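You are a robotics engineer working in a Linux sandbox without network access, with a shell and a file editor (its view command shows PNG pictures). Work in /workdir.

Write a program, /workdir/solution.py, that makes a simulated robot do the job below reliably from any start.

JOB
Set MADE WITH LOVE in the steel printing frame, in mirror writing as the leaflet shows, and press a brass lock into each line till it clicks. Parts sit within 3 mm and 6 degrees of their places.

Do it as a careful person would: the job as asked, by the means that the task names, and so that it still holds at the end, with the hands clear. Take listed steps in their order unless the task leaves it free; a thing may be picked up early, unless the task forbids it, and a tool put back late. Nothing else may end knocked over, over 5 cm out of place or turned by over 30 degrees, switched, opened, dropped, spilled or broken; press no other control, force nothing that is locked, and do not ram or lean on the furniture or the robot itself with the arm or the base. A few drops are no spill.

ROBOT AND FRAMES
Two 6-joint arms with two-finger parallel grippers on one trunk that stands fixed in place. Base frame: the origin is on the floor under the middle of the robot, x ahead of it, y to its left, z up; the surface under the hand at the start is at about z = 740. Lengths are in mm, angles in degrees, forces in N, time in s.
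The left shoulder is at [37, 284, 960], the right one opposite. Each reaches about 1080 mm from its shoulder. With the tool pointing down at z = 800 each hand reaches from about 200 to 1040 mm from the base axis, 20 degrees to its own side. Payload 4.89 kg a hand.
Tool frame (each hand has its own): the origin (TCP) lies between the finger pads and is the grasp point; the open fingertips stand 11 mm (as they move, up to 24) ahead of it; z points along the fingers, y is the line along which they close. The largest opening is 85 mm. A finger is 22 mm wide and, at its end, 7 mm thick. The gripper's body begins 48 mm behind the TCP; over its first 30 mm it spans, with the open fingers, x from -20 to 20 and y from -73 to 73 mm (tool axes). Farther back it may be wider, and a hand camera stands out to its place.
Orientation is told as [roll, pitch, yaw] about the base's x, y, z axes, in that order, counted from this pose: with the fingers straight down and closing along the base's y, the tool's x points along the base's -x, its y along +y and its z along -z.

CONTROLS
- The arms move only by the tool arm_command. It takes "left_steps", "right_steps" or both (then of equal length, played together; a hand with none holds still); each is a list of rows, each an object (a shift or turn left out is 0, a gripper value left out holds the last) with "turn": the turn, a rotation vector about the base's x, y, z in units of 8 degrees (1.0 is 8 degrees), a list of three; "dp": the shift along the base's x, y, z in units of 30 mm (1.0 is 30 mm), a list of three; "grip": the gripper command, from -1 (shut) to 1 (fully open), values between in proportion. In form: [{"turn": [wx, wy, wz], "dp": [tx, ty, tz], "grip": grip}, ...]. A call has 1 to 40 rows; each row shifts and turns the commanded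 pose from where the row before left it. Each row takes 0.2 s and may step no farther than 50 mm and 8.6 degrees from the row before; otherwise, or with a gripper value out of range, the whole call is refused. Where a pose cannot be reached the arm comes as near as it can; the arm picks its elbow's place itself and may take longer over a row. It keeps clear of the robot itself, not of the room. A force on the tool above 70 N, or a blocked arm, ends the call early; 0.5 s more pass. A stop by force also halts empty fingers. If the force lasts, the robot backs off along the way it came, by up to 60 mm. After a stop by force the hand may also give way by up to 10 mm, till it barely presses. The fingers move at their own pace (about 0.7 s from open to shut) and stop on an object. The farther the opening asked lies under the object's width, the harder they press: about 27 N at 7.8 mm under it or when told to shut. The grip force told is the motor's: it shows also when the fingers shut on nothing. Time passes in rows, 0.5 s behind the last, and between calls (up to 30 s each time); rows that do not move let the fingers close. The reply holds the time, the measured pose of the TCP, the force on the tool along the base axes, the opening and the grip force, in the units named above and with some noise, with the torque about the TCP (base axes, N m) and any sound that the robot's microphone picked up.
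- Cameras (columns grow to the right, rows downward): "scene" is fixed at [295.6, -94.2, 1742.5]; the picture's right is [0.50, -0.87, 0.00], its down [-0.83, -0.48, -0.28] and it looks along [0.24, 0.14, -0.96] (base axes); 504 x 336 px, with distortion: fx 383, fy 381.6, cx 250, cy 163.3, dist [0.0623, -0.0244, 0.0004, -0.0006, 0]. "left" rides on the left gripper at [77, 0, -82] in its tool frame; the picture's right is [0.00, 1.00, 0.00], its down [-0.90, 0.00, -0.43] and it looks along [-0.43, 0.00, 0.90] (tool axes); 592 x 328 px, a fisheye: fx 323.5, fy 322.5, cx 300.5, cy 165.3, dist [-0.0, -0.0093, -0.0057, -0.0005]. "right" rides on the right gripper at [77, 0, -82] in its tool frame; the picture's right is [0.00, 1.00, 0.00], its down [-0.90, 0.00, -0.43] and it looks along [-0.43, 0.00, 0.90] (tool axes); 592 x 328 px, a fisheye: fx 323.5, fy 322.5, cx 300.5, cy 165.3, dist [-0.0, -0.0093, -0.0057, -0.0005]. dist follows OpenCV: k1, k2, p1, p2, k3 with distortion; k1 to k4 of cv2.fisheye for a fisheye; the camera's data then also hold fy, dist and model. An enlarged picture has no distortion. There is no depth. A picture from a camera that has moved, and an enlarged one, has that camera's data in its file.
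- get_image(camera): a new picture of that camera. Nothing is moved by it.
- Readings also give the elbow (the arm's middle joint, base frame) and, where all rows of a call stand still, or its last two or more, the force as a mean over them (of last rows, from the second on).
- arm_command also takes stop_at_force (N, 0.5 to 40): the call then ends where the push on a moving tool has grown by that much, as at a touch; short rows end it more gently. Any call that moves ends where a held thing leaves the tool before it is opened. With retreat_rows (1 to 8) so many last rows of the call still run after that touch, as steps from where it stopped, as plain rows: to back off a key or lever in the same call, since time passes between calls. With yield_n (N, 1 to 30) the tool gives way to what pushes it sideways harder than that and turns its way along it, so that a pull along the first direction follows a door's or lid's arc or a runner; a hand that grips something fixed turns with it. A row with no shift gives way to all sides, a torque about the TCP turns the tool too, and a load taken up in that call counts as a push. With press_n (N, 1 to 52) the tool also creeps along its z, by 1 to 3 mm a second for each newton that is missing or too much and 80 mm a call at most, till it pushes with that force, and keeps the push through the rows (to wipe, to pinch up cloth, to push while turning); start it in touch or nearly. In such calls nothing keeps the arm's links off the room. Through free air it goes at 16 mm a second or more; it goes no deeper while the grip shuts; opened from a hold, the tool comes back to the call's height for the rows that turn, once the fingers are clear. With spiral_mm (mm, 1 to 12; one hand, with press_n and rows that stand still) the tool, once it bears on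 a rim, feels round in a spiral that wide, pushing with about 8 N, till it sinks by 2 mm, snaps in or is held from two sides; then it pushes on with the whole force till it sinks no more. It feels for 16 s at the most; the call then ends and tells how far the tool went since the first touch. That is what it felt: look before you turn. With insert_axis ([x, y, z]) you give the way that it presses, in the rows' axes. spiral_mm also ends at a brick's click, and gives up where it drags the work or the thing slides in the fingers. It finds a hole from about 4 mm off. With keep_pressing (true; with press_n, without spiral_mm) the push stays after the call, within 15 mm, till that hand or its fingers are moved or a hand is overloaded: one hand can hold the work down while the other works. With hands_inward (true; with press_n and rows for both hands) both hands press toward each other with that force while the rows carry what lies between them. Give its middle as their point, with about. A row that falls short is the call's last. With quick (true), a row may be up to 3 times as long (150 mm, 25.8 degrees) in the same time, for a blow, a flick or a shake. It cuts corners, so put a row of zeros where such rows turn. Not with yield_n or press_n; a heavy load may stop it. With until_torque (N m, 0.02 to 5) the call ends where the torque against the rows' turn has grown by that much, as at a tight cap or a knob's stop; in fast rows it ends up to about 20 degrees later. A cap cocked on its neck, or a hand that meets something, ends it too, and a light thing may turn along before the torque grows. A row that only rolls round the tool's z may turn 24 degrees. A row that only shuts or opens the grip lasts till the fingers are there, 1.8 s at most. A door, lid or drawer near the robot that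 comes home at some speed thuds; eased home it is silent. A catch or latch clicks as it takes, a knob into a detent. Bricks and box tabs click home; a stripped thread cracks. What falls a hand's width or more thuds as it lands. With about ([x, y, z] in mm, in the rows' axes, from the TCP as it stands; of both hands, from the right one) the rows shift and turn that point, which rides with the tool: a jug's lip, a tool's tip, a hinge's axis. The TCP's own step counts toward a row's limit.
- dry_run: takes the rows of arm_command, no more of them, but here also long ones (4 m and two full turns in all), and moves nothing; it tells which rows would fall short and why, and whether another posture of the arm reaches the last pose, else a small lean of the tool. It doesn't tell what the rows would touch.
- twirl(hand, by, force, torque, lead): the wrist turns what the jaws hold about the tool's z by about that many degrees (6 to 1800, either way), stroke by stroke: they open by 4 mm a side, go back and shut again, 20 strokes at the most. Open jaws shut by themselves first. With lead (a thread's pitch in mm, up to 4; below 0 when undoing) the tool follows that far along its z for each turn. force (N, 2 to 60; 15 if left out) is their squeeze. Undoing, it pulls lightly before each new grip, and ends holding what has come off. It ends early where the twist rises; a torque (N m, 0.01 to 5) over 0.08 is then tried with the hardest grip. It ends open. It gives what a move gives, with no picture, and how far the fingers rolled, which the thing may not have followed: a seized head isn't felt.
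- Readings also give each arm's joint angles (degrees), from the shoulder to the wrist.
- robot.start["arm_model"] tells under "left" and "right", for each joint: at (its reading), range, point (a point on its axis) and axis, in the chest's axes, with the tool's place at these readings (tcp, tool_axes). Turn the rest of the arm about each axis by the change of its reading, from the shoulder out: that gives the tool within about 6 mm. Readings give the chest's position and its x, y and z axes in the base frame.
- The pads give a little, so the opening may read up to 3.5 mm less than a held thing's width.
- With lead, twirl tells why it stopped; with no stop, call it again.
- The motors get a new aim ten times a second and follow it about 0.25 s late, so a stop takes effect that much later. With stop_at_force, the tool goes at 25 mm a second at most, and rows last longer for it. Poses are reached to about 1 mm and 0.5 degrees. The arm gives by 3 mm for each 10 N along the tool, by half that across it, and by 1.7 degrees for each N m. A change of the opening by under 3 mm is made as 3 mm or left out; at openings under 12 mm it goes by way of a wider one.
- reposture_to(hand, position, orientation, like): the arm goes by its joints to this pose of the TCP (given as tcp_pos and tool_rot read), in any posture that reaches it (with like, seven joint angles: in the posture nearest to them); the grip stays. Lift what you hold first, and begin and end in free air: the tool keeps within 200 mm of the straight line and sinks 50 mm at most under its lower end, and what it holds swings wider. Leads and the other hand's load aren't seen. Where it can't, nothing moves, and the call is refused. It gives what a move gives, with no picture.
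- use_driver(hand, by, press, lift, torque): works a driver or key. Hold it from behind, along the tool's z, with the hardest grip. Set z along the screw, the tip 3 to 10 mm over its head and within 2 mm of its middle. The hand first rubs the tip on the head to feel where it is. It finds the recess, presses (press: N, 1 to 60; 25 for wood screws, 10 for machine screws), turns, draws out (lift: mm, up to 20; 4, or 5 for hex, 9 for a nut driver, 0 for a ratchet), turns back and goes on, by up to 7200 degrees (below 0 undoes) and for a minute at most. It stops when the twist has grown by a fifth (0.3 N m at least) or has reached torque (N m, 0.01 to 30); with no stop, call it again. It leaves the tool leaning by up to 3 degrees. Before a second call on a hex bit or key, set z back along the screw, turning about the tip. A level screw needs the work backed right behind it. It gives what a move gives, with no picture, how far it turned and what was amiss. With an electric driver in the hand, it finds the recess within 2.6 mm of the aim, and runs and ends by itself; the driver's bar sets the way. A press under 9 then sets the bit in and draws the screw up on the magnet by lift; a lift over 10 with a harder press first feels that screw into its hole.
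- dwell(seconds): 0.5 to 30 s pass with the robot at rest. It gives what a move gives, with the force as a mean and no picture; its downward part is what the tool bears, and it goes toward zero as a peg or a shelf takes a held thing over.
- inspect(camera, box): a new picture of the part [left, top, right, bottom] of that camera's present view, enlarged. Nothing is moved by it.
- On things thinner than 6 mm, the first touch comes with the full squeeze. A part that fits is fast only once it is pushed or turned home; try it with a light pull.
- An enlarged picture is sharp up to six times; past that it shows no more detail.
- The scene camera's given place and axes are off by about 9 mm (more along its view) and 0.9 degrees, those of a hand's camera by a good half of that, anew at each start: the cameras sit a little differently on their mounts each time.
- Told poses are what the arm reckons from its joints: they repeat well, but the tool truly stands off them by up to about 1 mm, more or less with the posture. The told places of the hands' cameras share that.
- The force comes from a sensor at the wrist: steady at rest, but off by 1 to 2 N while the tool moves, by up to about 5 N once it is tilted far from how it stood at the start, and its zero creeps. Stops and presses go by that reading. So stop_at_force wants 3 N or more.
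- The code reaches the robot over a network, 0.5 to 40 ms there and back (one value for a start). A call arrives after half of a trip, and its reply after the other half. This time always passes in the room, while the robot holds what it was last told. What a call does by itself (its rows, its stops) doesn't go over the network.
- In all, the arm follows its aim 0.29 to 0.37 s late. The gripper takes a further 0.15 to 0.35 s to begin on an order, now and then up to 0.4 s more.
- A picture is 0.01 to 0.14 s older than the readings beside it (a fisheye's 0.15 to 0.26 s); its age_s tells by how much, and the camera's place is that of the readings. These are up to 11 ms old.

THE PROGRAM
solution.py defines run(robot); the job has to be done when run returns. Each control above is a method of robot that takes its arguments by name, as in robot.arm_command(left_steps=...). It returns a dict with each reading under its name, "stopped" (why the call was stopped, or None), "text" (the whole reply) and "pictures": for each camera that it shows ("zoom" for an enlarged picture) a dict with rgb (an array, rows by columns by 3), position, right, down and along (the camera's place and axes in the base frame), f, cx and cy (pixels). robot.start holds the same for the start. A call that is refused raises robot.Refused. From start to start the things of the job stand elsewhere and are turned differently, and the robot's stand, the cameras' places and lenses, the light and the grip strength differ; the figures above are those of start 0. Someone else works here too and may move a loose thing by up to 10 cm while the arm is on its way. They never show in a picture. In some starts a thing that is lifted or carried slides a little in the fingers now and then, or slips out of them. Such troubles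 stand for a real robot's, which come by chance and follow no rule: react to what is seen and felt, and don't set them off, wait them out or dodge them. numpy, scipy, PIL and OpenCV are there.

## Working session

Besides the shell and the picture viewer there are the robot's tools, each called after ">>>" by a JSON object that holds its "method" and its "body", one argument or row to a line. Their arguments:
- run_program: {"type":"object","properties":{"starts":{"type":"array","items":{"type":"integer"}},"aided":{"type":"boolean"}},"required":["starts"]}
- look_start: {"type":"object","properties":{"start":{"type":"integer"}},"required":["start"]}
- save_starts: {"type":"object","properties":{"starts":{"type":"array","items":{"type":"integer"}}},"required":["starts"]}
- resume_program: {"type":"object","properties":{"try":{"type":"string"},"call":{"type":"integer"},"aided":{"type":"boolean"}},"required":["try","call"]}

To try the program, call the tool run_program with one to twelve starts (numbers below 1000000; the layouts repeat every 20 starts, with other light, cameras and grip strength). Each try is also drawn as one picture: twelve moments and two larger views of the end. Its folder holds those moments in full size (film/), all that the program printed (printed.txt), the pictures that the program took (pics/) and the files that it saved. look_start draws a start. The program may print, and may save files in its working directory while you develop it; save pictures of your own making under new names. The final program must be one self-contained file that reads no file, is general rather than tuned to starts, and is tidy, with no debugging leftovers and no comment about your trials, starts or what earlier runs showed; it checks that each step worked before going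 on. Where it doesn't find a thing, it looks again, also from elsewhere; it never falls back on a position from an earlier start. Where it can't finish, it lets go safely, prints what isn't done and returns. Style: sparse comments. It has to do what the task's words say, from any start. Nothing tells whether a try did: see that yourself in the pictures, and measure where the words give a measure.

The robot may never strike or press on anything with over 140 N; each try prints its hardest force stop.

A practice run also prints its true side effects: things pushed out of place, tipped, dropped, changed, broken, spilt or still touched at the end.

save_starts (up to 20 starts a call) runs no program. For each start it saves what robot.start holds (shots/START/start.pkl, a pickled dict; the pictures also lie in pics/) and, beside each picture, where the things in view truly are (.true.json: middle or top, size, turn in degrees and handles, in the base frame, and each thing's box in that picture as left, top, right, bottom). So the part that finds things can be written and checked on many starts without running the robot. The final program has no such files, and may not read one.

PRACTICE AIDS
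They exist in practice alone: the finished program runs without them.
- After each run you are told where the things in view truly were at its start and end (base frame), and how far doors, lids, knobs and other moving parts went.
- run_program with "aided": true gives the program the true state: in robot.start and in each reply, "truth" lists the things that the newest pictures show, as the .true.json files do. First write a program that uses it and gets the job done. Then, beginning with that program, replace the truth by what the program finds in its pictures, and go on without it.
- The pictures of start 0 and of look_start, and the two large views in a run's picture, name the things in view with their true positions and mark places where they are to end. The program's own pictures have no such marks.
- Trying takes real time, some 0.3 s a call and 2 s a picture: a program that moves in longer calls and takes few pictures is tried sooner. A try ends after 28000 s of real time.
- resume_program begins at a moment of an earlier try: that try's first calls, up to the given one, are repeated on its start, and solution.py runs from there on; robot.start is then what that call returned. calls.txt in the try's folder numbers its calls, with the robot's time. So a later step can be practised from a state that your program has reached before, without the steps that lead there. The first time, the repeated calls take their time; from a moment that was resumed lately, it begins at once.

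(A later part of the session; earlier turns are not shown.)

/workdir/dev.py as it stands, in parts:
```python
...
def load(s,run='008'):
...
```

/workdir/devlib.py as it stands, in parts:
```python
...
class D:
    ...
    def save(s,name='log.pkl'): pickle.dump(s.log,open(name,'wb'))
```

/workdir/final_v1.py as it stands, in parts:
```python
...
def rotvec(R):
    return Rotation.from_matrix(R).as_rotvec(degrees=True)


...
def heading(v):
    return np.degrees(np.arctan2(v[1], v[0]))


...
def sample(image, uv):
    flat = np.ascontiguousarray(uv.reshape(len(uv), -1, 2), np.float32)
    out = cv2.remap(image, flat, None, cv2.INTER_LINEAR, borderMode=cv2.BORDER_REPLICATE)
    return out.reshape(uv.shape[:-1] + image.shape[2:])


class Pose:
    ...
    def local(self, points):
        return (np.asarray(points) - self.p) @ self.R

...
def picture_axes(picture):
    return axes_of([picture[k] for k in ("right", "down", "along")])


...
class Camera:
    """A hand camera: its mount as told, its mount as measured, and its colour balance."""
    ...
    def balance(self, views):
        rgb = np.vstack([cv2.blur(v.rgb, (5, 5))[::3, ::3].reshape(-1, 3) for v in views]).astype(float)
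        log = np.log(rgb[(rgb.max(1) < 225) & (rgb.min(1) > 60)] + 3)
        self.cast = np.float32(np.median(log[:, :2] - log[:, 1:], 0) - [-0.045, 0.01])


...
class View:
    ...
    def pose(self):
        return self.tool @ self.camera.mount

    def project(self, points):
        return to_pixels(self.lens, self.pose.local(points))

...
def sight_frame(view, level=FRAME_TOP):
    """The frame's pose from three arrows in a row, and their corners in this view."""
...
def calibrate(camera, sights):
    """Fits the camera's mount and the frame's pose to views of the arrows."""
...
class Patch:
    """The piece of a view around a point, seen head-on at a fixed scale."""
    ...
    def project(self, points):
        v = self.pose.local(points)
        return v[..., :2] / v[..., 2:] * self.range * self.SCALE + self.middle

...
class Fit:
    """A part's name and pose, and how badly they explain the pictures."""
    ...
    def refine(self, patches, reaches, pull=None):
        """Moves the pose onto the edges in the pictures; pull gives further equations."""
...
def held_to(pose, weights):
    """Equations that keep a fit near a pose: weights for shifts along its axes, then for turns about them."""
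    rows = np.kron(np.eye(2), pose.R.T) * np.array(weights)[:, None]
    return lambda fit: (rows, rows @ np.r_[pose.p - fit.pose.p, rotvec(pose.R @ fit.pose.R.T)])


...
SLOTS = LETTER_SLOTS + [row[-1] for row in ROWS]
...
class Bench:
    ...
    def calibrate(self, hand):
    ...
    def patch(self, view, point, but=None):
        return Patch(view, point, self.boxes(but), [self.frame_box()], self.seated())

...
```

```bash
cd /workdir; sed -n 1,340p src/e_job.py
```

```text
# ---------------------------------------------------------------- looking about

def line_slots(row):
    edge = LINE_START
    for name in [*LINES[row], LOCK]:
        half = SHAPES[name].half
        yield Fit(name, Pose([edge - half[0], (1 - row) * PITCH, FLOOR - FRAME_TOP + half[2]], np.eye(3)))
        edge -= 2 * half[0]


ROWS = [list(line_slots(row)) for row in range(len(LINES))]
LETTER_SLOTS = [slot for row in ROWS for slot in row[:-1]]
SLOTS = LETTER_SLOTS + [row[-1] for row in ROWS]
CLEAR, SPAN = 780.0, 590.0


def yaw_of(tool):
    return heading(tool.R[:, 1]) - 90


def lean_of(tool):
    return angle(tool.R[:, 2], -Z)


class Bench:
    """What is known of the table, and the hands' ways of getting about and looking at it."""

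    def __init__(self, robot):
        self.hands = [Hand(robot, side) for side in HANDS]
        self.hand = self.frame = self.leaflet = self.uneven = None
        self.levels, self.parts, self.filled, self.surveys = {}, [], [], 0

    def seated(self):
        return [Fit(slot.name, self.frame @ slot.pose) for slot in self.filled]

    def boxes(self, but=None):
        return [fit.box for fit in self.parts + self.seated() if fit is not but]

    def frame_box(self):
        return Box(self.frame @ Pose(FRAME_MIDDLE - 7.5 * Z, np.eye(3)), [70, 68, 7.5])

    def obstacles(self, but=None):
        return self.boxes(but) + [box for box in (self.frame and self.frame_box(), self.leaflet) if box]

    def travel(self, hand, target):
        if self.hand not in (None, hand):
            self.park(self.hand)
        self.hand = hand
        hand.travel(target, [ground(CLEAR), *self.obstacles()])

    def park(self, hand):
        aside = 300 + (max(0, hand.sign * self.frame.p[1]) if self.frame else 0)
        hand.travel(Pose([350, hand.sign * aside, 1060], DOWN), [ground(CLEAR), *self.obstacles()])
        next(other for other in self.hands if other is not hand).arm.other_hand = hand.tool.p

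    def hands_for(self, point):
        return sorted(self.hands, key=lambda hand: -hand.sign * (point[1] - self.frame(FRAME_MIDDLE)[1]))

    def go_to_first(self, hand, poses):
        """Goes to the first of these poses that is free and in reach."""
        gaps = clearance(poses, hand_outline(hand.opening), [ground(CLEAR), *self.obstacles()])
        pose = next((pose for pose, gap in zip(poses, gaps) if gap > 8 and hand.arm.reaches(pose)), None)
        if pose:
            self.travel(hand, pose)
        return pose is not None

    def overview(self):
        views, shift = [], 25 * (self.surveys % 3)
        self.surveys += 1
        for hand in self.hands:
            hand.grip(85)
            own = []
            for x, y, pitch in ((330, 250, 0), (470, 250, 0), (590, 330, -8), (590, 120, -8)):
                R = turn(Y * pitch) @ DOWN
                self.travel(hand, Pose([x - shift, hand.sign * (y - shift) + 20, 1130] - R @ hand.camera.mount.p, R))
                own.append(hand.view())
            if hand.side not in self.levels:
                hand.camera.balance(own)
            views += own
        return views

    def sight(self, hand, middle=None, yaw=0):
        """Looks at the arrows from above, turned about as given, and notes the frame's pose; tells how many show."""
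        middle, count = self.frame(ARROW.mean(0)) if middle is None else middle, 0
        for distance, pitch, swing in ((175, 13, 0), (215, 2, 0), (240, 24, 30), (240, 8, -60)):
            poses = [hand.aimed(middle, distance, yaw + swing + more, pitch, up=0.2) for more in (0, 15, -15, 40, -40)]
            if self.go_to_first(hand, poses):
                view = hand.view(middle, 66 + abs(swing) / 2)
                found = sight_frame(view, self.levels.get(hand.side, FRAME_TOP))
                if found:
                    self.frame = found[0]
                    return 3
                if self.frame and arrows_in_place(view, self.frame) > 1:
                    count = 2
        return count

    def calibrate(self, hand):
        middle, sights = self.frame(ARROW.mean(0)), []
        for distance, yaw, pitch, right in ((300, 0, 20, 0), (230, -70, 0, 0), (230, 0, 5, 0.42), (230, 0, 5, -0.42),
                                            (230, 70, 0, 0), (190, 0, 28, 0), (230, 35, 12, 0.3), (230, -35, 12, -0.3)):
            poses = [hand.aimed(middle, distance, yaw, pitch - less, right) for less in (0, 8, 16, 24, 32)]
            if len(sights) < 6 and self.go_to_first(hand, poses):
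                view = hand.view(middle, 72)
                found = sight_frame(view)
                sights += [(view, *found)] if found else []
        frame, error = calibrate(hand.camera, sights) if len(sights) >= 4 else (None, np.inf)
        if error > 0.6:
            raise Trouble(f"the {hand.side} camera could not be set by the frame's arrows")
        self.frame, self.levels[hand.side] = frame, frame.p[2]

    def fence_in(self):
        """Keeps the arms off the walls, which may stand beyond the work; gives the cells that they can still serve."""
        x, y, _ = self.frame(FRAME_MIDDLE)
        back = self.leaflet.pose.p[0] + 35 if self.leaflet else x + 250
        for hand in self.hands:
            hand.arm.low[1], hand.arm.high[:2] = y - SPAN, (back, y + SPAN)
        return (GRID[..., 0] < back + 30) & (np.abs(GRID[..., 1] - y) < SPAN - 95)

    def find_frame(self, views):
        """Sights the frame where it was, or where the views suggest; tells how many of its arrows show."""
        for spot in ([self.frame(ARROW.mean(0))] if self.frame else []) + arrow_rows(views)[:3]:
            arrows = self.sight(self.hand, spot)
            if arrows:
                return arrows
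        raise Trouble("the frame was not found")

    def survey(self):
        """Finds the frame, the leaflet and all loose parts; what is still in its place isn't examined again."""
        views = self.overview()
        self.leaflet = self.leaflet or find_leaflet(views)
        if not self.leaflet and self.surveys < 3:
            raise Trouble("the leaflet was not found")
        arrows = self.find_frame(views)
        self.fence_in()
        for hand in self.hands[::-1]:
            if hand.side not in self.levels:
                self.calibrate(hand)
        self.leaflet = find_leaflet(views) or self.leaflet
        solid, self.uneven = top_maps(views, self.leaflet)
        solid *= self.fence_in()
        self.parts = [part for part in self.parts if solid[footprints([part.box.corners], 0) > 0].mean() > 0.45]
        if arrows == 3:
            solid *= 1 - footprints(self.frame(ARROWS), 4)
        slot = self.open_slot()
        if self.surveys > 1 and slot and self.inspect_slot(self.hand, slot):
            self.parts = [part for part in self.parts if np.linalg.norm(part.pose.p - self.frame(slot.pose.p)) > 9]
            self.filled.append(slot)
        self.find_parts(solid)

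    def find_parts(self, solid):
        """Examines all that the map shows and that isn't known yet."""
        known = len(self.parts)
        if self.filled:
            self.search_type(self.hands_for(self.frame.p)[0])
        for _ in range(2):
            spots = blobs(solid * (1 - footprints([box.corners for box in self.boxes()], 7)))
            while spots:
                spots.sort(key=lambda p: (self.hands_for(p)[0] is not self.hand, np.linalg.norm(p - self.hand.tool.p)))
                spot = spots.pop(0)
                if self.examine(spot) is None:
                    solid *= 1 - footprints([spot[None]], 14)
        # A lock's top looks like its foot. One that lies has most likely toppled outward off its pad.
        on_pads = [part.pose.p for part in self.parts if part.bottom > PAD_TOP - 4]
        for part in self.parts[known:] if on_pads else []:
            neighbours = sorted(on_pads, key=lambda p: np.linalg.norm(p - part.pose.p))[:5]
            part.face(Z + 0.7 * unit(part.pose.p - np.mean(neighbours, 0)))

    def patch(self, view, point, but=None):
        return Patch(view, point, self.boxes(but), [self.frame_box()], self.seated())

    def look_down(self, hand):
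        """Brings the camera over the lines."""
        middle = self.frame(FRAME_MIDDLE + 10 * Z)
        return self.go_to_first(hand, [hand.aimed(middle, 215, 0, pitch, up=0.2) for pitch in (12, 4, -4, -12)])

    def search_type(self, hand):
        """Looks for a part that has fallen onto the set letters or right beside them."""
        self.look_down(hand)
        view, found = hand.view(self.frame(FRAME_MIDDLE + 10 * Z), 90), []
        for fit in self.seated():
            patch = self.patch(view, fit.pose.p + 18 * Z)
            blob = patch.blob()
            if blob is not None and blob.sum() > 170 * patch.SCALE ** 2:
                found.append((blob.sum(), patch.at(centroid(blob))))
        if found:
            self.examine(max(found, key=lambda entry: entry[0])[1])

    def examine(self, point, top=Z):
        """Looks at a spot from side after side until it is clear what lies there, and notes it."""
        hand, patches, fits = self.hands_for(point)[0], [], []

        def worth(pose):
            toward = pose(hand.camera.mount.p) - point
            effort = 0.1 * (abs(wrap(yaw_of(pose) - yaw_of(hand.tool))) + abs(wrap(yaw_of(pose)))) + 0.3 * lean_of(pose)
            news = min([angle(toward, patch.eye - point) for patch in patches] + [45])
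            lying = bool(fits) and fits[0].name != LOCK and fits[0].tilt > 45
            return news - effort - (0.8 * angle(toward, fits[0].pose.R[:, 2]) if lying else 0)

        for count in range(1, 6):
            poses = [hand.aimed(point, 215, yaw, pitch) for yaw in range(-160, 161, 20) for pitch in (0, -14, -28)]
            if not self.go_to_first(hand, sorted(poses, key=worth, reverse=True)):
                break
            patches = patches + [self.patch(hand.view(point, 36), point)]
            fits = recognise(patches, fits)
            if not fits or fits[0].support < 0.45:
                if count > 1:
                    break
                continue
            best, point = fits[0], fits[0].pose.p
            lead = min([fit.cost for fit in fits[1:]] + [np.inf]) - best.cost
            best.sure = best.read and best.support > 0.7 and lead > 20
            if best.sure and (count > 1 or (best.tilt < 5 and best.name != LOCK)):
                break
        if not fits or fits[0].support < 0.55 or fits[0].cost > 330:
            return None
        if any(np.linalg.norm(fits[0].pose.p - fit.pose.p) < 9 for fit in self.parts + self.seated()):
            return None
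        fits[0].face(top)
        fits[0].level()
        self.parts.append(fits[0])
        return fits[0]

    def open_slot(self):
        return next((slot for slot in SLOTS if slot not in self.filled), None)

    def sits(self, patch, slot):
        """Whether this picture shows the right part in the slot."""
        goal = self.frame @ slot.pose
        fit = Fit(slot.name, goal).refine([patch], (2.5, 1.7, 1.2, 1), held_to(goal, [0.05, 0.05, 5, 3, 3, 0.05]))
        face = patch.project(fit.pose(fit.shape.half * (0.5 * CORNERS * [1, 1, 0] + Z)))
        covered = sample(patch.brass if slot.name == LOCK else patch.solid, face).mean()
        return fit.support > 0.5 and covered > 0.3 and fit.pose.near(goal, 2.8, 4)

    def inspect_slot(self, hand, slot):
        """Checks a slot from where the hand is, and before giving up from elsewhere."""
        point = self.frame(slot.pose.p)
        for yaw, pitch in ((None, None), (0, 10), (70, 0), (-70, 18)):
            if yaw is None or self.go_to_first(hand, [hand.aimed(point, 190, yaw, pitch)]):
                if self.sits(Patch(hand.view(point, 36), point), slot):
                    return True
        return False


# ---------------------------------------------------------------- grasps

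GRIP_HEIGHT = 11.5
LAST_RESORT = 500
FACE = np.array(list(itertools.product(np.linspace(-0.9, 0.9, 10), repeat=2)))


class Grasp:
    """The tool's pose in a part's axes, the width that it grips and how far it opens beforehand."""

    def __init__(self, pose, width, play, cost=0.0):
        self.pose, self.width, self.opening, self.cost = pose, width, width + play, cost + 300 / play

    def approach(self, part):
        """Poses of the tool: clear of everything, just short of the part, and around it."""
        tool = part.pose @ self.pose
        short = tool.shifted(-22 * tool.R[:, 2])
        gap = clearance([short], hand_outline(self.opening), [ground(max(CLEAR, part.box.corners[:, 2].max()))])[0]
        return short.shifted(Z * max(5, 10 - gap)), short, tool


def setting_grasps(shape):
    """Grasps from the inked side that leave the fingers above the frame and off the neighbour in the line."""
    place = [-max(0, 13 - shape.half[0]), 0, GRIP_HEIGHT - shape.half[2] + tip_reach(24)]
    return [Grasp(Pose(place, turn(Z * yaw) @ DOWN), 24, play) for play in (15, 8) for yaw in (0, 180)]


def turning_grasps(part):
    """Grasps across any two faces and at any slant, from above."""
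    grasps, half = [], part.shape.half
    for axis, side, slant in itertools.product(range(3), (1, -1), range(0, 360, 5)):
        y = side * np.eye(3)[axis]
        z = turn(y * slant) @ np.eye(3)[axis - 1]
        if angle(part.pose.R @ z, -Z) > 58:
            continue
        R, inked = np.c_[np.cross(y, z), y, z], axis == 2 and part.name != LOCK
        width, face = 2 * half[axis] + inked * RELIEF, np.insert(FACE, axis, 0, 1) * half @ R
        for depth, aside in itertools.product((2, -1, -2.5, -4, -7), (0, -4, 4, -7, 7)):
            area = 4 * half.prod() / half[axis] * np.mean((np.abs(face[:, 0] - aside) < 11) & (face[:, 2] < depth))
            if area > 40:
                pose = Pose(R @ [aside, 0, depth - tip_reach(width)], R)
                cost = 5000 / area + abs(aside) + 40 * inked + LAST_RESORT * (area < 60)
                grasps += [Grasp(pose, width, play, cost) for play in (15, 8, 6)]
    return grasps


def gaps_of(grasps, place, obstacles, level, backs=(0,)):
    """The hand's clearance for each grasp of a part in this place."""
    gaps, sizes = np.zeros(len(grasps)), np.array([(grasp.opening, grasp.width) for grasp in grasps])
    for opening, width in np.unique(sizes, axis=0):
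        chosen = np.flatnonzero((sizes == (opening, width)).all(1))
        tools = [place @ grasps[k].pose for k in chosen]
        stages = [[tool.shifted(-back * tool.R[:, 2]) for tool in tools] for back in backs]
        gaps[chosen] = np.min([room(stage, opening, width, obstacles, level) for stage in stages], 0)
    return gaps


def standing(shape, up):
    return Pose(Z * (TABLE - (shape.extremes @ up).min()), facing(up).T)


# ---------------------------------------------------------------- the job

PATIENCE = 14


class Job(Bench):
    def __init__(self, robot):
        super().__init__(robot)
        self.troubles = Trouble, robot.Refused, np.linalg.LinAlgError, cv2.error
        self.clicked, self.failed_grasps, self.misses, self.hindered = [], [], 0, False

    def free_grasps(self, part, grasps):
        """Those of the grasps for which there is room; a tight fit, a low reach and a failure add to their cost."""
        near = [box for box in self.obstacles(part) if np.linalg.norm(box.pose.p - part.pose.p) < 220 + box.half.max()]
        gaps = gaps_of(grasps, part.pose, near, TABLE if part.bottom < (TABLE + PAD_TOP) / 2 else PAD_TOP, (0, 22))
        for grasp, gap, over_pad in zip(grasps, gaps, gaps_of(grasps, part.pose, [], PAD_TOP)):
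            grasp.cost += 8 * max(0, 3.5 - gap) + 3 * max(0, 1.5 - over_pad) + LAST_RESORT * (gap < 1.2)
            for tool in self.failed_grasps:
                apart = tool.inverse() @ part.pose @ grasp.pose
                if np.linalg.norm(apart.p) < 12 and angle(apart.R[:, 2], Z) < 22 and abs(apart.R[1, 1]) > 0.9:
                    grasp.cost += 70
        return list(itertools.compress(grasps, gaps > -0.3))

    def plan_setting(self, hand, part, slot):
        """A grasp with which the part can go straight into its slot; the part's axes are chosen to suit."""
        options, pose = [], part.pose
        for same in part.shape.same if part.tilt < 42 else []:
            part.pose = Pose(pose.p, pose.R @ same)
            for grasp in self.free_grasps(part, setting_grasps(part.shape)):
                there = self.frame @ slot.pose @ grasp.pose
                poses = [*grasp.approach(part), there]
                free = not self.leaflet or room([there], 32, 24, [self.leaflet], TABLE)[0] > 2
                if free and grasp.cost < 140 and hand.arm.reaches(*poses):
                    turning = abs(wrap(yaw_of(poses[0]))) + abs(wrap(yaw_of(there)))
```

```bash
cd /workdir; sed -n 341,669p src/e_job.py
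```

```text
                    options.append((grasp.cost + turning / 20, part.pose, grasp))
        _, part.pose, grasp = min(options, key=lambda option: option[0], default=(0, pose, None))
        return grasp

    def plan_putting(self, hand, shape, grasp, up, near, but=None):
        """The tool's pose for standing a held part on a free, plain spot with its axis `up` upward."""
        obstacles, uses = self.obstacles(but), [grasp.pose]
        if up[2] == 0:
            x, z = unit(1.2 * up - Z), -unit(up + 1.2 * Z)
            uses.append(Pose(-24 * z, np.c_[x, np.cross(z, x), z]))  # the grasp that will stand it up afterwards
        corners = np.vstack([box.corners for box in obstacles if box is not self.leaflet])
        low, high = corners[:, :2].min(0) - [30, 0], corners[:, :2].max(0)
        cost = 3000 * np.maximum(self.uneven - 0.012, 0) + np.linalg.norm(GRID - near[:2], axis=2) / 10
        cost[footprints([box.corners for box in obstacles], 46) > 0] = np.inf
        cost[((GRID < low) | (GRID > high)).any(2)] = np.inf
        for _ in range(25):
            if not np.isfinite(cost.min()):
                break
            spot = np.r_[GRID[np.unravel_index(cost.argmin(), cost.shape)], 0]
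            cost[np.linalg.norm(GRID - spot[:2], axis=2) < 30] = np.inf
            places = [Pose(spot, turn(Z * yaw)) @ standing(shape, up) for yaw in range(0, 360, 20)]
            ways = [[place @ use for use in uses] for place in places]
            for tools in sorted(ways, key=lambda tools: sum(abs(wrap(yaw_of(tool))) for tool in tools)):
                if (clearance(tools, hand_outline(grasp.width + 15, grasp.width), obstacles).min() > 10
                        and hand.arm.reaches(*tools, *(tool.shifted(70 * Z) for tool in tools))):
                    return tools[0]
        return None

    def plan_turning(self, hand, part, limit):
        """A grasp and a pose to put the part down in: upright if that can be done, else on a side."""
        grasps = [grasp for grasp in self.free_grasps(part, turning_grasps(part)) if grasp.cost < limit]
        sides = [up for up in (X, -X, Y, -Y) if not (part.placed and part.pose.R[2] @ up > 0.9)]
        for ups in ([Z], sides):
            options, tried = [], set()
            for up in ups:
                fitting = [grasp for grasp in grasps if angle(grasp.pose.R[:, 2], -up) < 58]
                for grasp, gap in zip(fitting, gaps_of(fitting, standing(part.shape, up), [], TABLE)):
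                    leans = lean_of(part.pose @ grasp.pose) ** 2 + angle(grasp.pose.R[:, 2], -up) ** 2
                    if gap > 2:
                        options.append((grasp.cost + leans / 60, up, grasp))
            for _, up, grasp in sorted(options, key=lambda option: option[0]):
                kind = (*up, *grasp.pose.R.ravel())
                if kind not in tried and hand.arm.reaches(*grasp.approach(part)):
                    there = self.plan_putting(hand, part.shape, grasp, up, part.pose.p, part)
                    if there:
                        return grasp, there
                tried.add(kind)
        return None

    def confirm(self, hand, part):
        """Looks once more at a part that is about to be grasped."""
        patch = self.patch(hand.view(part.pose.p, 36), part.pose.p, part)
        again = Fit(part.name, part.pose).refine([patch], (3, 2, 1.4, 1), held_to(part.pose, [0.3] * 6))
        if again.support < 0.5 or np.linalg.norm(np.cross(again.pose.p - part.pose.p, patch.pose.R[:, 2])) > 4:
            self.parts.remove(part)
            raise Trouble(f"the {part.name} is not where it was seen")
        part.refine([*part.patches, patch], (2, 1.4, 1), resting)
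        part.level()

    def seize(self, hand, part, grasp):
        """Grips the part and lifts it with a light pull; tells whether it came up."""
        _, short, tool = grasp.approach(part)
        if not hand.feel(short, 6, 10):
            hand.feel(tool.shifted(1.5 * (grasp.cost > LAST_RESORT) * tool.R[:, 2]), 6, 4)
        self.failed_grasps.append(tool)
        if np.linalg.norm(hand.tool.p - tool.p) > 3:
            raise Trouble(f"the fingers met something on their way to the {part.name}")
        hand.grip(0)
        hand.held_width = grasp.width
        hand.load = Fit(part.name, Pose(hand.tool.local(part.pose.p) * [1, 0, 1], grasp.pose.R.T))
        if not hand.holds():
            raise Trouble(f"the {part.name} was not gripped squarely")
        if hand.feel(hand.tool.shifted(12 * Z), 9, 4):
            self.release(hand, 6)
            return False
        self.failed_grasps.pop()
        self.rise(hand)
        return True

    def pick(self, hand, part, grasp):
        hand.grip(grasp.opening)
        self.travel(hand, grasp.approach(part)[0])
        self.confirm(hand, part)
        self.parts.remove(part)
        if not self.seize(hand, part, grasp):
            raise Trouble(f"the {part.name} does not come up")

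    def rise(self, hand):
        outline = hand_outline(hand.opening) + ([hand.load.box.corners] if hand.load else [])
        gap = clearance([hand.tool], outline, [ground(CLEAR)])[0]
        if gap < 10:
            hand.go(hand.tool.shifted(Z * (12 - gap)), pace=15)

    def release(self, hand, play):
        if hand.shut:
            hand.grip(hand.opening + play)
        hand.load = None
        if lean_of(hand.tool) > 5 and hand.tool.p[2] < CLEAR + 30:
            hand.feel(hand.tool.shifted(-20 * hand.tool.R[:, 2]), 10, 5)
        self.rise(hand)

    def put_down(self, hand, tool):
        """Stands the held part on the table or a pad and looks at it."""
        outline = [*hand_outline(hand.opening), hand.load.box.corners]
        self.travel(hand, tool.shifted(Z * (12 - clearance([tool], outline, [ground(CLEAR)])[0])))
        if not (hand.feel(tool.shifted(18 * Z), 5, 10) or hand.feel(tool.shifted(-6 * Z), 5, 2)):
            raise Trouble("no ground was felt under the part")
        place = hand.tool @ hand.load.pose
        self.release(hand, 15)
        part = self.examine(place.p, place.R[:, 2])
        if part is None:
            raise Trouble("the part that was put down is not seen there")
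        part.placed = True

    def put_aside(self, hand):
        """Puts the held part down with that face below which is lowest now."""
        load = hand.load
        up = max([*np.eye(3), *-np.eye(3)], key=lambda axis: (hand.tool.R @ load.pose.R @ axis)[2])
        there = self.plan_putting(hand, load.shape, Grasp(load.pose.inverse(), hand.held_width, 15), up, hand.tool.p)
        if there:
            self.put_down(hand, there)
        else:
            hand.feel(hand.tool.shifted((TABLE - hand.tool.p[2]) * Z), 5, 3)
            self.release(hand, 8)
            raise Trouble(f"there is no free spot for the {load.name}")

    def shift(self, parts):
        """Moves the first of these parts that can be grasped, or a neighbour, to a free spot and toward upright."""
        neighbours = [part for part in self.parts if part.name in (*"".join(LINES), LOCK) and part not in parts
                      and np.linalg.norm(part.pose.p - parts[0].pose.p) < 55]
        for limit, part in itertools.product((LAST_RESORT, np.inf), parts + neighbours):
            for hand in self.hands_for(part.pose.p):
                plan = self.plan_turning(hand, part, limit)
                if plan:
                    self.pick(hand, part, plan[0])
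                    return self.put_down(hand, plan[1])
        self.parts.remove(parts[0])
        raise Trouble(f"there is no room to grasp the {parts[0].name}")

    def measure_load(self, hand):
        """Corrects the held part's pose in the fingers from a picture."""
        load = hand.load
        point = hand.tool(load.pose.p)
        patch, fits = Patch(hand.view(point, 34), point), []
        for shift, slant in itertools.product(([0, 0, 0], [0, 0, -5], [4, 0, -2], [-4, 0, -2]), (0, -12, 12)):
            seed = patch.view.tool @ load.pose @ Pose(shift, turn(Y * slant))
            in_fingers = held_to(seed, [0.1, 0.5, 0.25, 9, 0.1, 9])
            fits.append(Fit(load.name, seed).refine([patch], (3, 2, 1.4, 1, 1), in_fingers))
            if fits[0].support > 0.8:
                break
        best = max(fits, key=lambda fit: fit.support + 0.05 * (fit is fits[0]))
        if best.support > 0.55:
            seen = patch.view.tool.inverse() @ best.pose
            slant = rotvec(load.pose.R.T @ seen.R)[1]
            load.pose = Pose(seen.p, load.pose.R @ turn(Y * slant * (abs(slant) > 3.5)))

    def set_in(self, hand, slot):
        """Lowers the held part into its line and slides it up to the one before."""
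        if not self.sight(hand, yaw=yaw_of(self.frame @ slot.pose @ hand.load.pose.inverse())):
            raise Trouble("the frame is not where it was seen")
        goal, rim = self.frame @ slot.pose, FRAME_TOP - FLOOR

        def tool_at(*offset):
            return goal.shifted(goal.R @ offset) @ hand.load.pose.inverse()

        def offset():
            return goal.local(hand.tool(hand.load.pose.p))

        def slide():
            for _ in range(2):
                hand.feel(hand.tool.shifted(goal.R[:, 0] * (3 - offset()[0])), 4, 0.8)
                if offset()[0] > -1.5:
                    break

        for aside in (0, 0, 0.9, -0.9, 1.8, -1.8):
            if aside == 0:
                self.travel(hand, tool_at(-4.5, 0, 46))
                self.measure_load(hand)
                if lean_of(tool_at(0, 0, 0)) > 20 or room([tool_at(0, 0, 0)], 24, 24, [], FRAME_TOP)[0] < -1:
                    raise Trouble(f"the {slot.name} has shifted too far in the fingers")
                hand.go(tool_at(-4.5, 0, 34), pace=10)
                self.hindered = True
            if hand.feel(tool_at(-4.5, aside, rim + 4), 5, 5) and offset()[2] > rim + 6:
                raise Trouble(f"something is in the way of the {slot.name}")
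            if slot.name == LOCK:
                slide()
            hand.feel(tool_at(offset()[0], aside, -6), 10, 1.8)
            if offset()[2] < 4.5:
                break
            hand.go(tool_at(-4.5, aside, rim + 9), pace=6)
        else:
            raise Trouble(f"the {slot.name} does not enter its line")
        if slot.name == LOCK:
            hand.play([{}] * 8, press_n=22)
        else:
            slide()
        self.release(hand, 8)

    def fill(self, slot):
        """One step toward filling the slot: its part is set, or a part is moved so that it can be."""
        goal = self.frame @ slot.pose
        way = [CORNERS * (slot.shape.half + [6, 14, 25]) + [-7, 0, 25]]
        blocking = [part for part in self.parts if clearance([goal], way, [part.box])[0] < 0]
        parts = [part for part in self.parts if part.name == slot.name and part.read]
        parts.sort(key=lambda part: (part.bottom < FRAME_TOP - 3, not part.sure, part.tilt))
        for part in parts:
            for hand in self.hands_for(part.pose.p):
                grasp = all(other is part for other in blocking) and self.plan_setting(hand, part, slot)
                if grasp:
                    self.pick(hand, part, grasp)
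                    self.set_in(hand, slot)
                    if not self.inspect_slot(hand, slot):
                        raise Trouble(f"the {slot.name} does not sit in its place")
                    self.misses, self.hindered = 0, False
                    self.filled.append(slot)
                    return
        if not parts and slot.name != LOCK:
            lying = [part for part in self.parts if part.name != LOCK and part.tilt > 45]
            doubtful = [part for part in lying if not part.sure or self.misses > 1]
            parts = sorted(doubtful, key=lambda part: abs(part.shape.half[0] - slot.shape.half[0]) + 9 * part.sure)
        if not blocking and not parts:
            self.misses += 1
            self.parts = self.parts if self.misses % 2 else []
            raise Trouble(f"no {slot.name} was found")
        self.shift(blocking or parts)

    def secure(self, slot):
        """Presses a lock till it clicks. One that won't, and isn't fast either, is on its head and is taken out."""
        hand, lock = self.hand, Fit(LOCK, self.frame @ slot.pose)
        grasp = min(setting_grasps(lock.shape)[2:], key=lambda grasp: abs(wrap(yaw_of(lock.pose @ grasp.pose))))
        if not any(hand.clicked for hand in self.hands):
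            top = lock.pose @ Pose([-5.5, 0, lock.shape.half[2] + tip_reach(0)], grasp.pose.R)
            hand.grip(0)
            self.travel(hand, top.shifted(30 * Z))
            hand.feel(top.shifted(-3 * Z), 5, 2.5)
            for force in (30, 45):
                if not hand.clicked and abs(hand.tool.p[2] - top.p[2]) < 4:
                    hand.play([{}] * 8, press_n=force)
            self.rise(hand)
        if not any(hand.clicked for hand in self.hands):
            hand.grip(grasp.opening)
            self.travel(hand, grasp.approach(lock)[0])
            self.filled.remove(slot)
            if self.seize(hand, lock, grasp):
                hand.load.face(hand.tool.R.T @ -Z)
                return self.put_aside(hand)
            self.filled.append(slot)
        self.clicked.append(slot)
        for hand in self.hands:
            hand.clicked = False

    def amiss(self, slots):
        """Those of the slots that were filled but don't look right."""
        if not self.sight(self.hand):
            raise Trouble("the frame is not where it was seen")
        self.look_down(self.hand)
        return [slot for slot in slots if slot in self.filled and not self.inspect_slot(self.hand, slot)]

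    def proofread(self):
        """Checks the lines that aren't locked; from a wrong letter on, a line has to be set again."""
        self.hindered = False
        wrong = self.amiss([slot for row in ROWS for slot in row if row[-1] not in self.clicked])
        for row in ROWS:
            for slot in itertools.dropwhile(lambda slot: slot not in wrong, row):
                if slot in self.filled:
                    self.filled.remove(slot)
                    if slot not in wrong:
                        self.parts.append(Fit(slot.name, self.frame @ slot.pose))
        if wrong:
            raise Trouble(f"the {wrong[0].name} has left its place")

    def step(self):
        loose = [slot for slot in self.filled if slot.name == LOCK and slot not in self.clicked]
        if loose:
            return self.secure(loose[0])
        strays = any(np.abs(self.frame.local(part.pose.p) - FRAME_MIDDLE).max() < 70 for part in self.parts)
        if not strays and (self.hindered or len(self.filled) == len(LETTER_SLOTS)):
            self.proofread()
        self.fill(self.open_slot())

    def let_go(self):
        """Puts down what the working hand still holds and lifts it clear."""
        hand = self.hand
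        if hand and hand.holds():
            self.rise(hand)
            self.put_aside(hand)
        elif hand:
            self.release(hand, 8)

    def work(self):
        idle, most, lost = 0, 0, True
        while len(self.clicked) < len(ROWS) and idle < PATIENCE:
            try:
                if lost:
                    self.let_go()
                    if self.hand is None:
                        for hand in self.hands:
                            self.park(hand)
                    self.survey()
                    lost = False
                self.step()
            except self.troubles as trouble:
                print(f"Looking again: {trouble}.")
                lost = True
            progress = len(self.filled) + len(self.clicked)
            idle, most = (0, progress) if progress > most else (idle + 1, most)

    def finish(self):
        """Lets go, checks the frame, clears the hands, and tells what isn't done."""
        def check():
            for slot in self.amiss(SLOTS) if self.filled else []:
                self.filled.remove(slot)

        for action in (self.let_go, check, *[partial(self.park, hand) for hand in self.hands]):
            try:
                action()
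            except self.troubles as trouble:
                print(f"While finishing: {trouble}.")
        return [f"the {slot.name} of {word}" for word, row in zip(LINES, ROWS) for slot in row
                if slot not in self.filled or (slot.name == LOCK and slot not in self.clicked)]


def run(robot):
    job = Job(robot)
    try:
        job.work()
    finally:
        missing = job.finish()
        print(f"Not done: {', '.join(missing)}." if missing else "MADE WITH LOVE is set and locked.")
```

```bash
cd /workdir; cat mont.py; python3 - <<'E'
from PIL import Image
d='runs/015_start126/pics/'
ims=[Image.open(d+f'{n}_zoom.png').convert('RGB') for n in (737,755,756,758,760,762)]
print([i.size for i in ims])
w=max(i.size[0] for i in ims);h=max(i.size[1] for i in ims)
m=Image.new('RGB',(3*w,2*h))
for k,i in enumerate(ims): m.paste(i,((k%3)*w,(k//3)*h))
m.thumbnail((1500,1100))
m.save('view/m126.png')
E
tail -40 runs/015_start126/calls.txt | cut -c1-220
```

```text
import sys,cv2,numpy as np
def mont(ims,cols,out,labels=None):
    h=max(i.shape[0] for i in ims);w=max(i.shape[1] for i in ims)
    rows=(len(ims)+cols-1)//cols
    M=np.zeros((rows*h,cols*w,3),np.uint8)
    for k,i in enumerate(ims):
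        i=i.copy()
        if i.ndim==2: i=np.dstack([i]*3)
        if labels: cv2.putText(i,str(labels[k]),(3,14),0,0.45,(0,255,255),1)
        M[k//cols*h:k//cols*h+i.shape[0],k%cols*w:k%cols*w+i.shape[1]]=i
    cv2.imwrite(out,M)
if __name__=='__main__':
    out,cols=sys.argv[1],int(sys.argv[2])
    mont([cv2.imread(f) for f in sys.argv[3:]],cols,out,[f.split('/')[-1] for f in sys.argv[3:]])
[(592, 592), (592, 592), (592, 592), (592, 592), (592, 592), (592, 592)]
667 1014.9 s arm_command
668 1020.4 s arm_command
669 1020.4 s inspect
670 1022.1 s arm_command
671 1022.1 s inspect
672 1023.5 s arm_command
673 1025.6 s arm_command
674 1027.6 s arm_command
675 1030.3 s arm_command
676 1032.5 s arm_command
677 1035.0 s arm_command
678 1036.7 s arm_command
679 1037.9 s arm_command
680 1037.9 s inspect
681 1041.4 s arm_command
682 1041.4 s inspect
683 1042.9 s arm_command
684 1042.9 s inspect
685 1043.0 s inspect
686 1043.0 s inspect
687 1043.0 s inspect
688 1043.1 s inspect
689 1043.1 s inspect
690 1043.2 s inspect
691 1043.2 s inspect
692 1043.3 s inspect
693 1043.3 s inspect
694 1043.4 s inspect
695 1043.4 s inspect
696 1043.5 s inspect
697 1043.5 s inspect
698 1043.6 s inspect
699 1045.0 s arm_command
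700 1045.0 s inspect
701 1047.9 s arm_command
702 1047.9 s inspect
703 1052.6 s arm_command
704 1052.6 s inspect
705 1055.7 s arm_command
706 1057.0 s arm_command
```

View /workdir/view/m126.png

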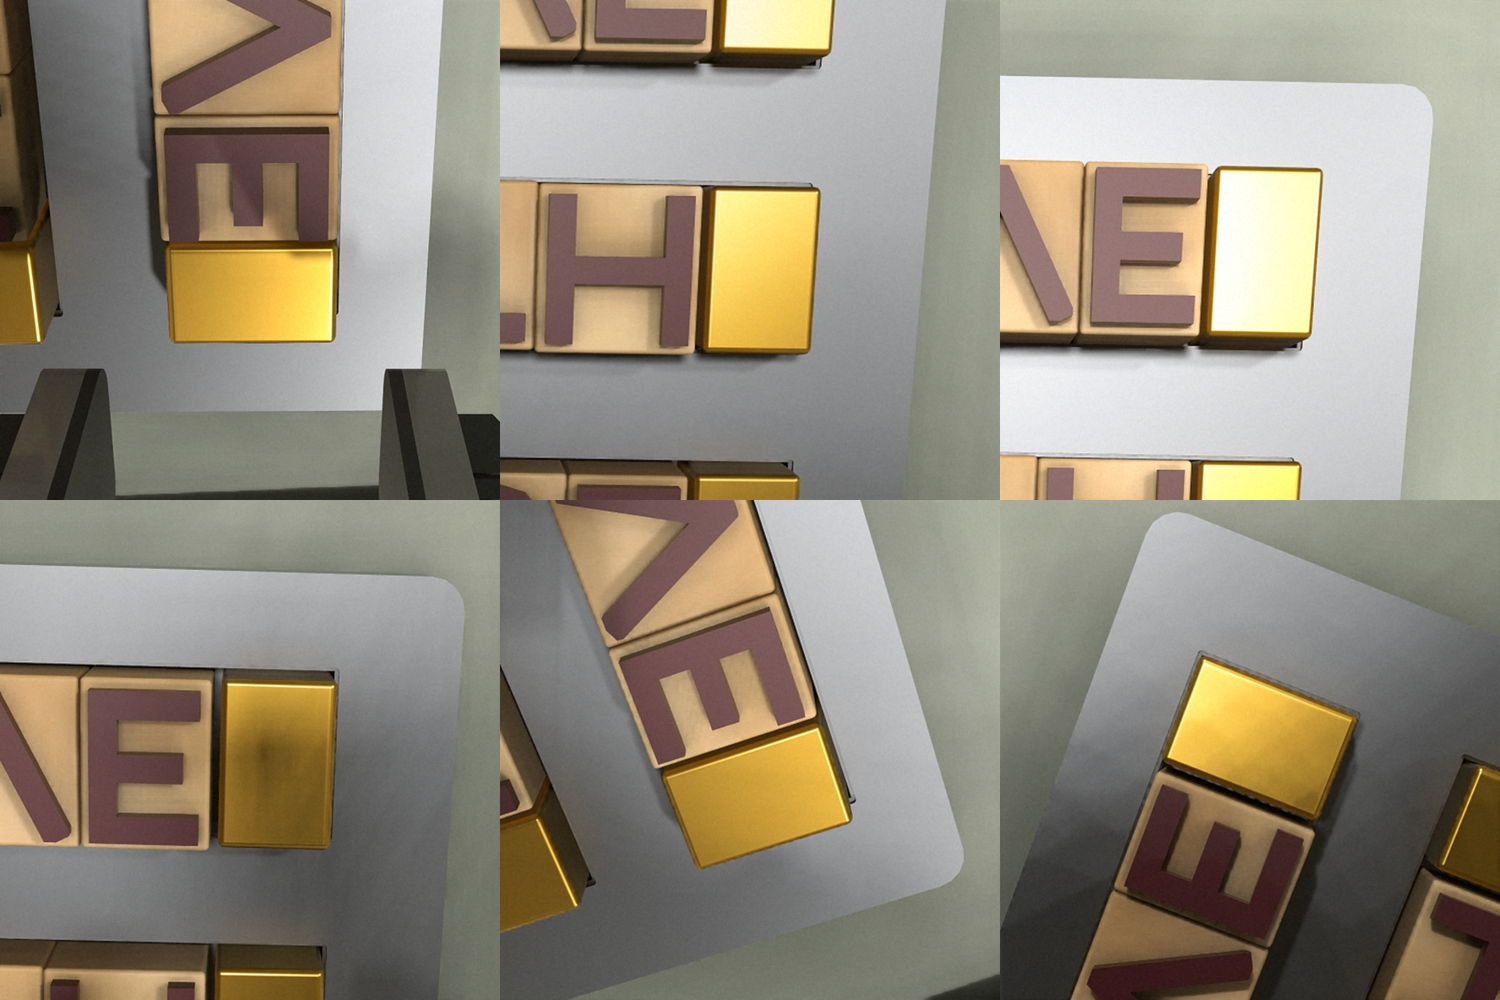

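```bash
cd /workdir; ls runs/015_start126; ls runs/015_start126/film | head -30; cat runs/015_start126/pics/760_zoom.json; cat ds.py | head -60
```

```text
calls.txt
film
film.png
pics
printed.txt
solution.py
00_0s.png
01_35s.png
02_75s.png
03_126s.png
04_184s.png
05_259s.png
06_359s.png
07_495s.png
08_649s.png
09_800s.png
10_937s.png
11_1057s.png
{"position": [536.1, -29.8, 936.2], "right": [-0.9385, 0.3454, -0.002], "down": [0.3122, 0.8507, 0.4229], "along": [0.1478, 0.3962, -0.9062], "f": 1521.3, "cx": 290.7, "cy": 456.2, "age_s": 0.178}import sys,glob,re,numpy as np
for d in sorted(glob.glob(f'runs/{sys.argv[1]}_start*')):
    L=open(d+'/log.txt').read().split('\n'); seq=[]; ml=[]
    for l in L:
        m=re.search(r'feel (\w+) \(\[(.*?)\] y(\S+) L(\S+)\) (\d+) 1.8 -> (\w+) \| \[(.*?)\]',l)
        if m:
            a,b=(np.array(m[k].split(),float) for k in (2,7)); seq.append('%s%s:z%.1f e%.1f L%s'%(m[1][0],m[5],b[2]-a[2]-6,np.hypot(*(b-a)[:2]),m[4]))
        if 'measure_load' in l: ml.append(l.split('None')[1].split(']')[0]+']')
        if '] set_in' in l:
            if len(seq)!=1: print(d[5:],l.split()[0],l.split('<')[1].split()[0],seq,ml)
            seq=[];ml=[]
```

>>> {"method": "save_starts", "body": {
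  "starts": [126]
}}

```text
shots/126: start.pkl, pics/000_scene.true.json, pics/000_right.true.json, pics/000_left.true.json
```

```bash
cd /workdir; ls runs/015_start126/pics | grep png | head -60 | tr '\n' ' '; echo; head -80 runs/015_start126/calls.txt | awk '{printf "%s:%s ", $1,$4}'; echo; ls runs/015_start126/pics | grep png | tail -32 | tr '\n' ' '; cat mk.sh
```

```text
000_left.png 000_right.png 000_scene.png 006_left.png 008_left.png 011_left.png 013_left.png 018_right.png 020_right.png 023_right.png 025_right.png 028_zoom.png 030_zoom.png 032_zoom.png 035_zoom.png 037_zoom.png 039_zoom.png 042_zoom.png 046_zoom.png 048_zoom.png 051_zoom.png 053_zoom.png 055_zoom.png 058_zoom.png 060_zoom.png 063_zoom.png 065_zoom.png 067_zoom.png 070_zoom.png 072_zoom.png 075_zoom.png 077_zoom.png 080_zoom.png 082_zoom.png 084_zoom.png 088_zoom.png 091_zoom.png 093_zoom.png 096_zoom.png 098_zoom.png 100_zoom.png 102_zoom.png 105_zoom.png 107_zoom.png 110_zoom.png 112_zoom.png 116_zoom.png 124_zoom.png 127_zoom.png 135_zoom.png 140_zoom.png 148_zoom.png 150_zoom.png 158_zoom.png 161_zoom.png 169_zoom.png 171_zoom.png 179_zoom.png 183_zoom.png 191_zoom.png 
1:arm_command 2:arm_command 3:arm_command 4:arm_command 5:get_image 6:arm_command 7:get_image 8:arm_command 9:get_image 10:arm_command 11:get_image 12:arm_command 13:arm_command 14:arm_command 15:get_image 16:arm_command 17:get_image 18:arm_command 19:get_image 20:arm_command 21:get_image 22:arm_command 23:inspect 24:arm_command 25:inspect 26:arm_command 27:inspect 28:arm_command 29:inspect 30:arm_command 31:inspect 32:arm_command 33:inspect 34:arm_command 35:inspect 36:arm_command 37:arm_command 38:inspect 39:arm_command 40:inspect 41:arm_command 42:inspect 43:arm_command 44:inspect 45:arm_command 46:inspect 47:arm_command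 48:inspect 49:arm_command 50:inspect 51:arm_command 52:inspect 53:arm_command 54:inspect 55:arm_command 56:inspect 57:arm_command 58:inspect 59:arm_command 60:inspect 61:arm_command 62:inspect 63:arm_command 64:inspect 65:arm_command 66:inspect 67:arm_command 68:inspect 69:arm_command 70:inspect 71:arm_command 72:arm_command 73:inspect 74:arm_command 75:inspect 76:arm_command 77:inspect 78:arm_command 79:inspect 80:arm_command 
653_zoom.png 676_zoom.png 678_zoom.png 681_zoom.png 695_zoom.png 697_zoom.png 700_zoom.png 714_zoom.png 716_zoom.png 719_zoom.png 726_zoom.png 728_zoom.png 737_zoom.png 740_zoom.png 742_zoom.png 743_zoom.png 744_zoom.png 745_zoom.png 746_zoom.png 747_zoom.png 748_zoom.png 749_zoom.png 750_zoom.png 751_zoom.png 752_zoom.png 753_zoom.png 754_zoom.png 755_zoom.png 756_zoom.png 758_zoom.png 760_zoom.png 762_zoom.png #!/bin/sh
cd /workdir; if [ "$1" = final ]; then cat src/[a-y]*.py > solution.py; else cat src/[a-y]*.py debug.py $1 > solution.py; fi; python -m py_compile solution.py && wc -l solution.py
```

```bash
cd /workdir; cat > t17.py <<'E'
import pickle, json, numpy as np, cv2, importlib.util, sys
from PIL import Image
spec=importlib.util.spec_from_file_location('s',sys.argv[1]); S=importlib.util.module_from_spec(spec); spec.loader.exec_module(S)
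st=pickle.load(open('shots/126/start.pkl','rb'))
d='runs/015_start126/pics/'
def pic(n,k='zoom'):
    p=json.load(open(d+f'{n:03d}_{k}.json')); p['rgb']=np.array(Image.open(d+f'{n:03d}_{k}.png').convert('RGB')); return p
def view(n,cam,k='zoom',opening=32):
    p=pic(n,k); R=S.picture_axes(p)@cam.told.R.T
    return S.View(p,cam,S.Pose(np.array(p['position'])-R@cam.told.p,R),opening)
for side,over,cal in (('right',(18,20,23,25),(30,32,35,37,39,42)),('left',(6,8,11,13),(46,48,51,53,55,58))):
    cam=S.Camera(st,side)
    cam.balance([view(n,cam,side) for n in over])
    sights=[]
    for n in cal:
        v=view(n,cam); f=S.sight_frame(v)
        if f: sights.append((v,*f))
    fr,err=S.calibrate(cam,sights)
    frame=S.sight_frame(view(740,cam),fr.p[2])[0]
    print(side,len(sights),'err',round(err,2),frame.p.round(1),round(S.heading(frame.R[:,0]),1))
    for n,slot in list(zip(range(742,757),S.SLOTS))+[(n,S.SLOTS[-1]) for n in (758,760,762)]:
        goal=frame@slot.pose; patch=S.Patch(view(n,cam),goal.p)
        fit=S.Fit(slot.name,goal).refine([patch],(2.5,1.7,1.2,1),S.held_to(goal,[0.05,0.05,5,3,3,0.05]))
        face=patch.project(fit.pose(fit.shape.half*(0.5*S.CORNERS*[1,1,0]+S.Z)))
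        cov=S.sample(patch.brass if slot.name==S.LOCK else patch.solid,face).mean()
        print(' ',n,slot.name,slot.pose.p.round(1),'off',goal.local(fit.pose.p).round(2),'rot %.1f'%np.linalg.norm(S.rotvec(fit.pose.R@goal.R.T)),'sup %.2f cov %.2f'%(fit.support,cov))
E
python t17.py final_v1.py; python - <<'E'
import json
for t in json.load(open('/workdir/shots/126/pics/000_scene.true.json'))[:30] if True else []:
    print(t)
E
```

```text
Traceback (most recent call last):
  File "/workdir/t17.py", line 19, in <module>
    frame=S.sight_frame(view(740,cam),fr.p[2])[0]
          ~~~~~~~~~~~~~~~~~~~~~~~~~~~~~~~~~~~~^^^
TypeError: 'NoneType' object is not subscriptable
Traceback (most recent call last):
  File "<stdin>", line 2, in <module>
KeyError: slice(None, 30, None)
```

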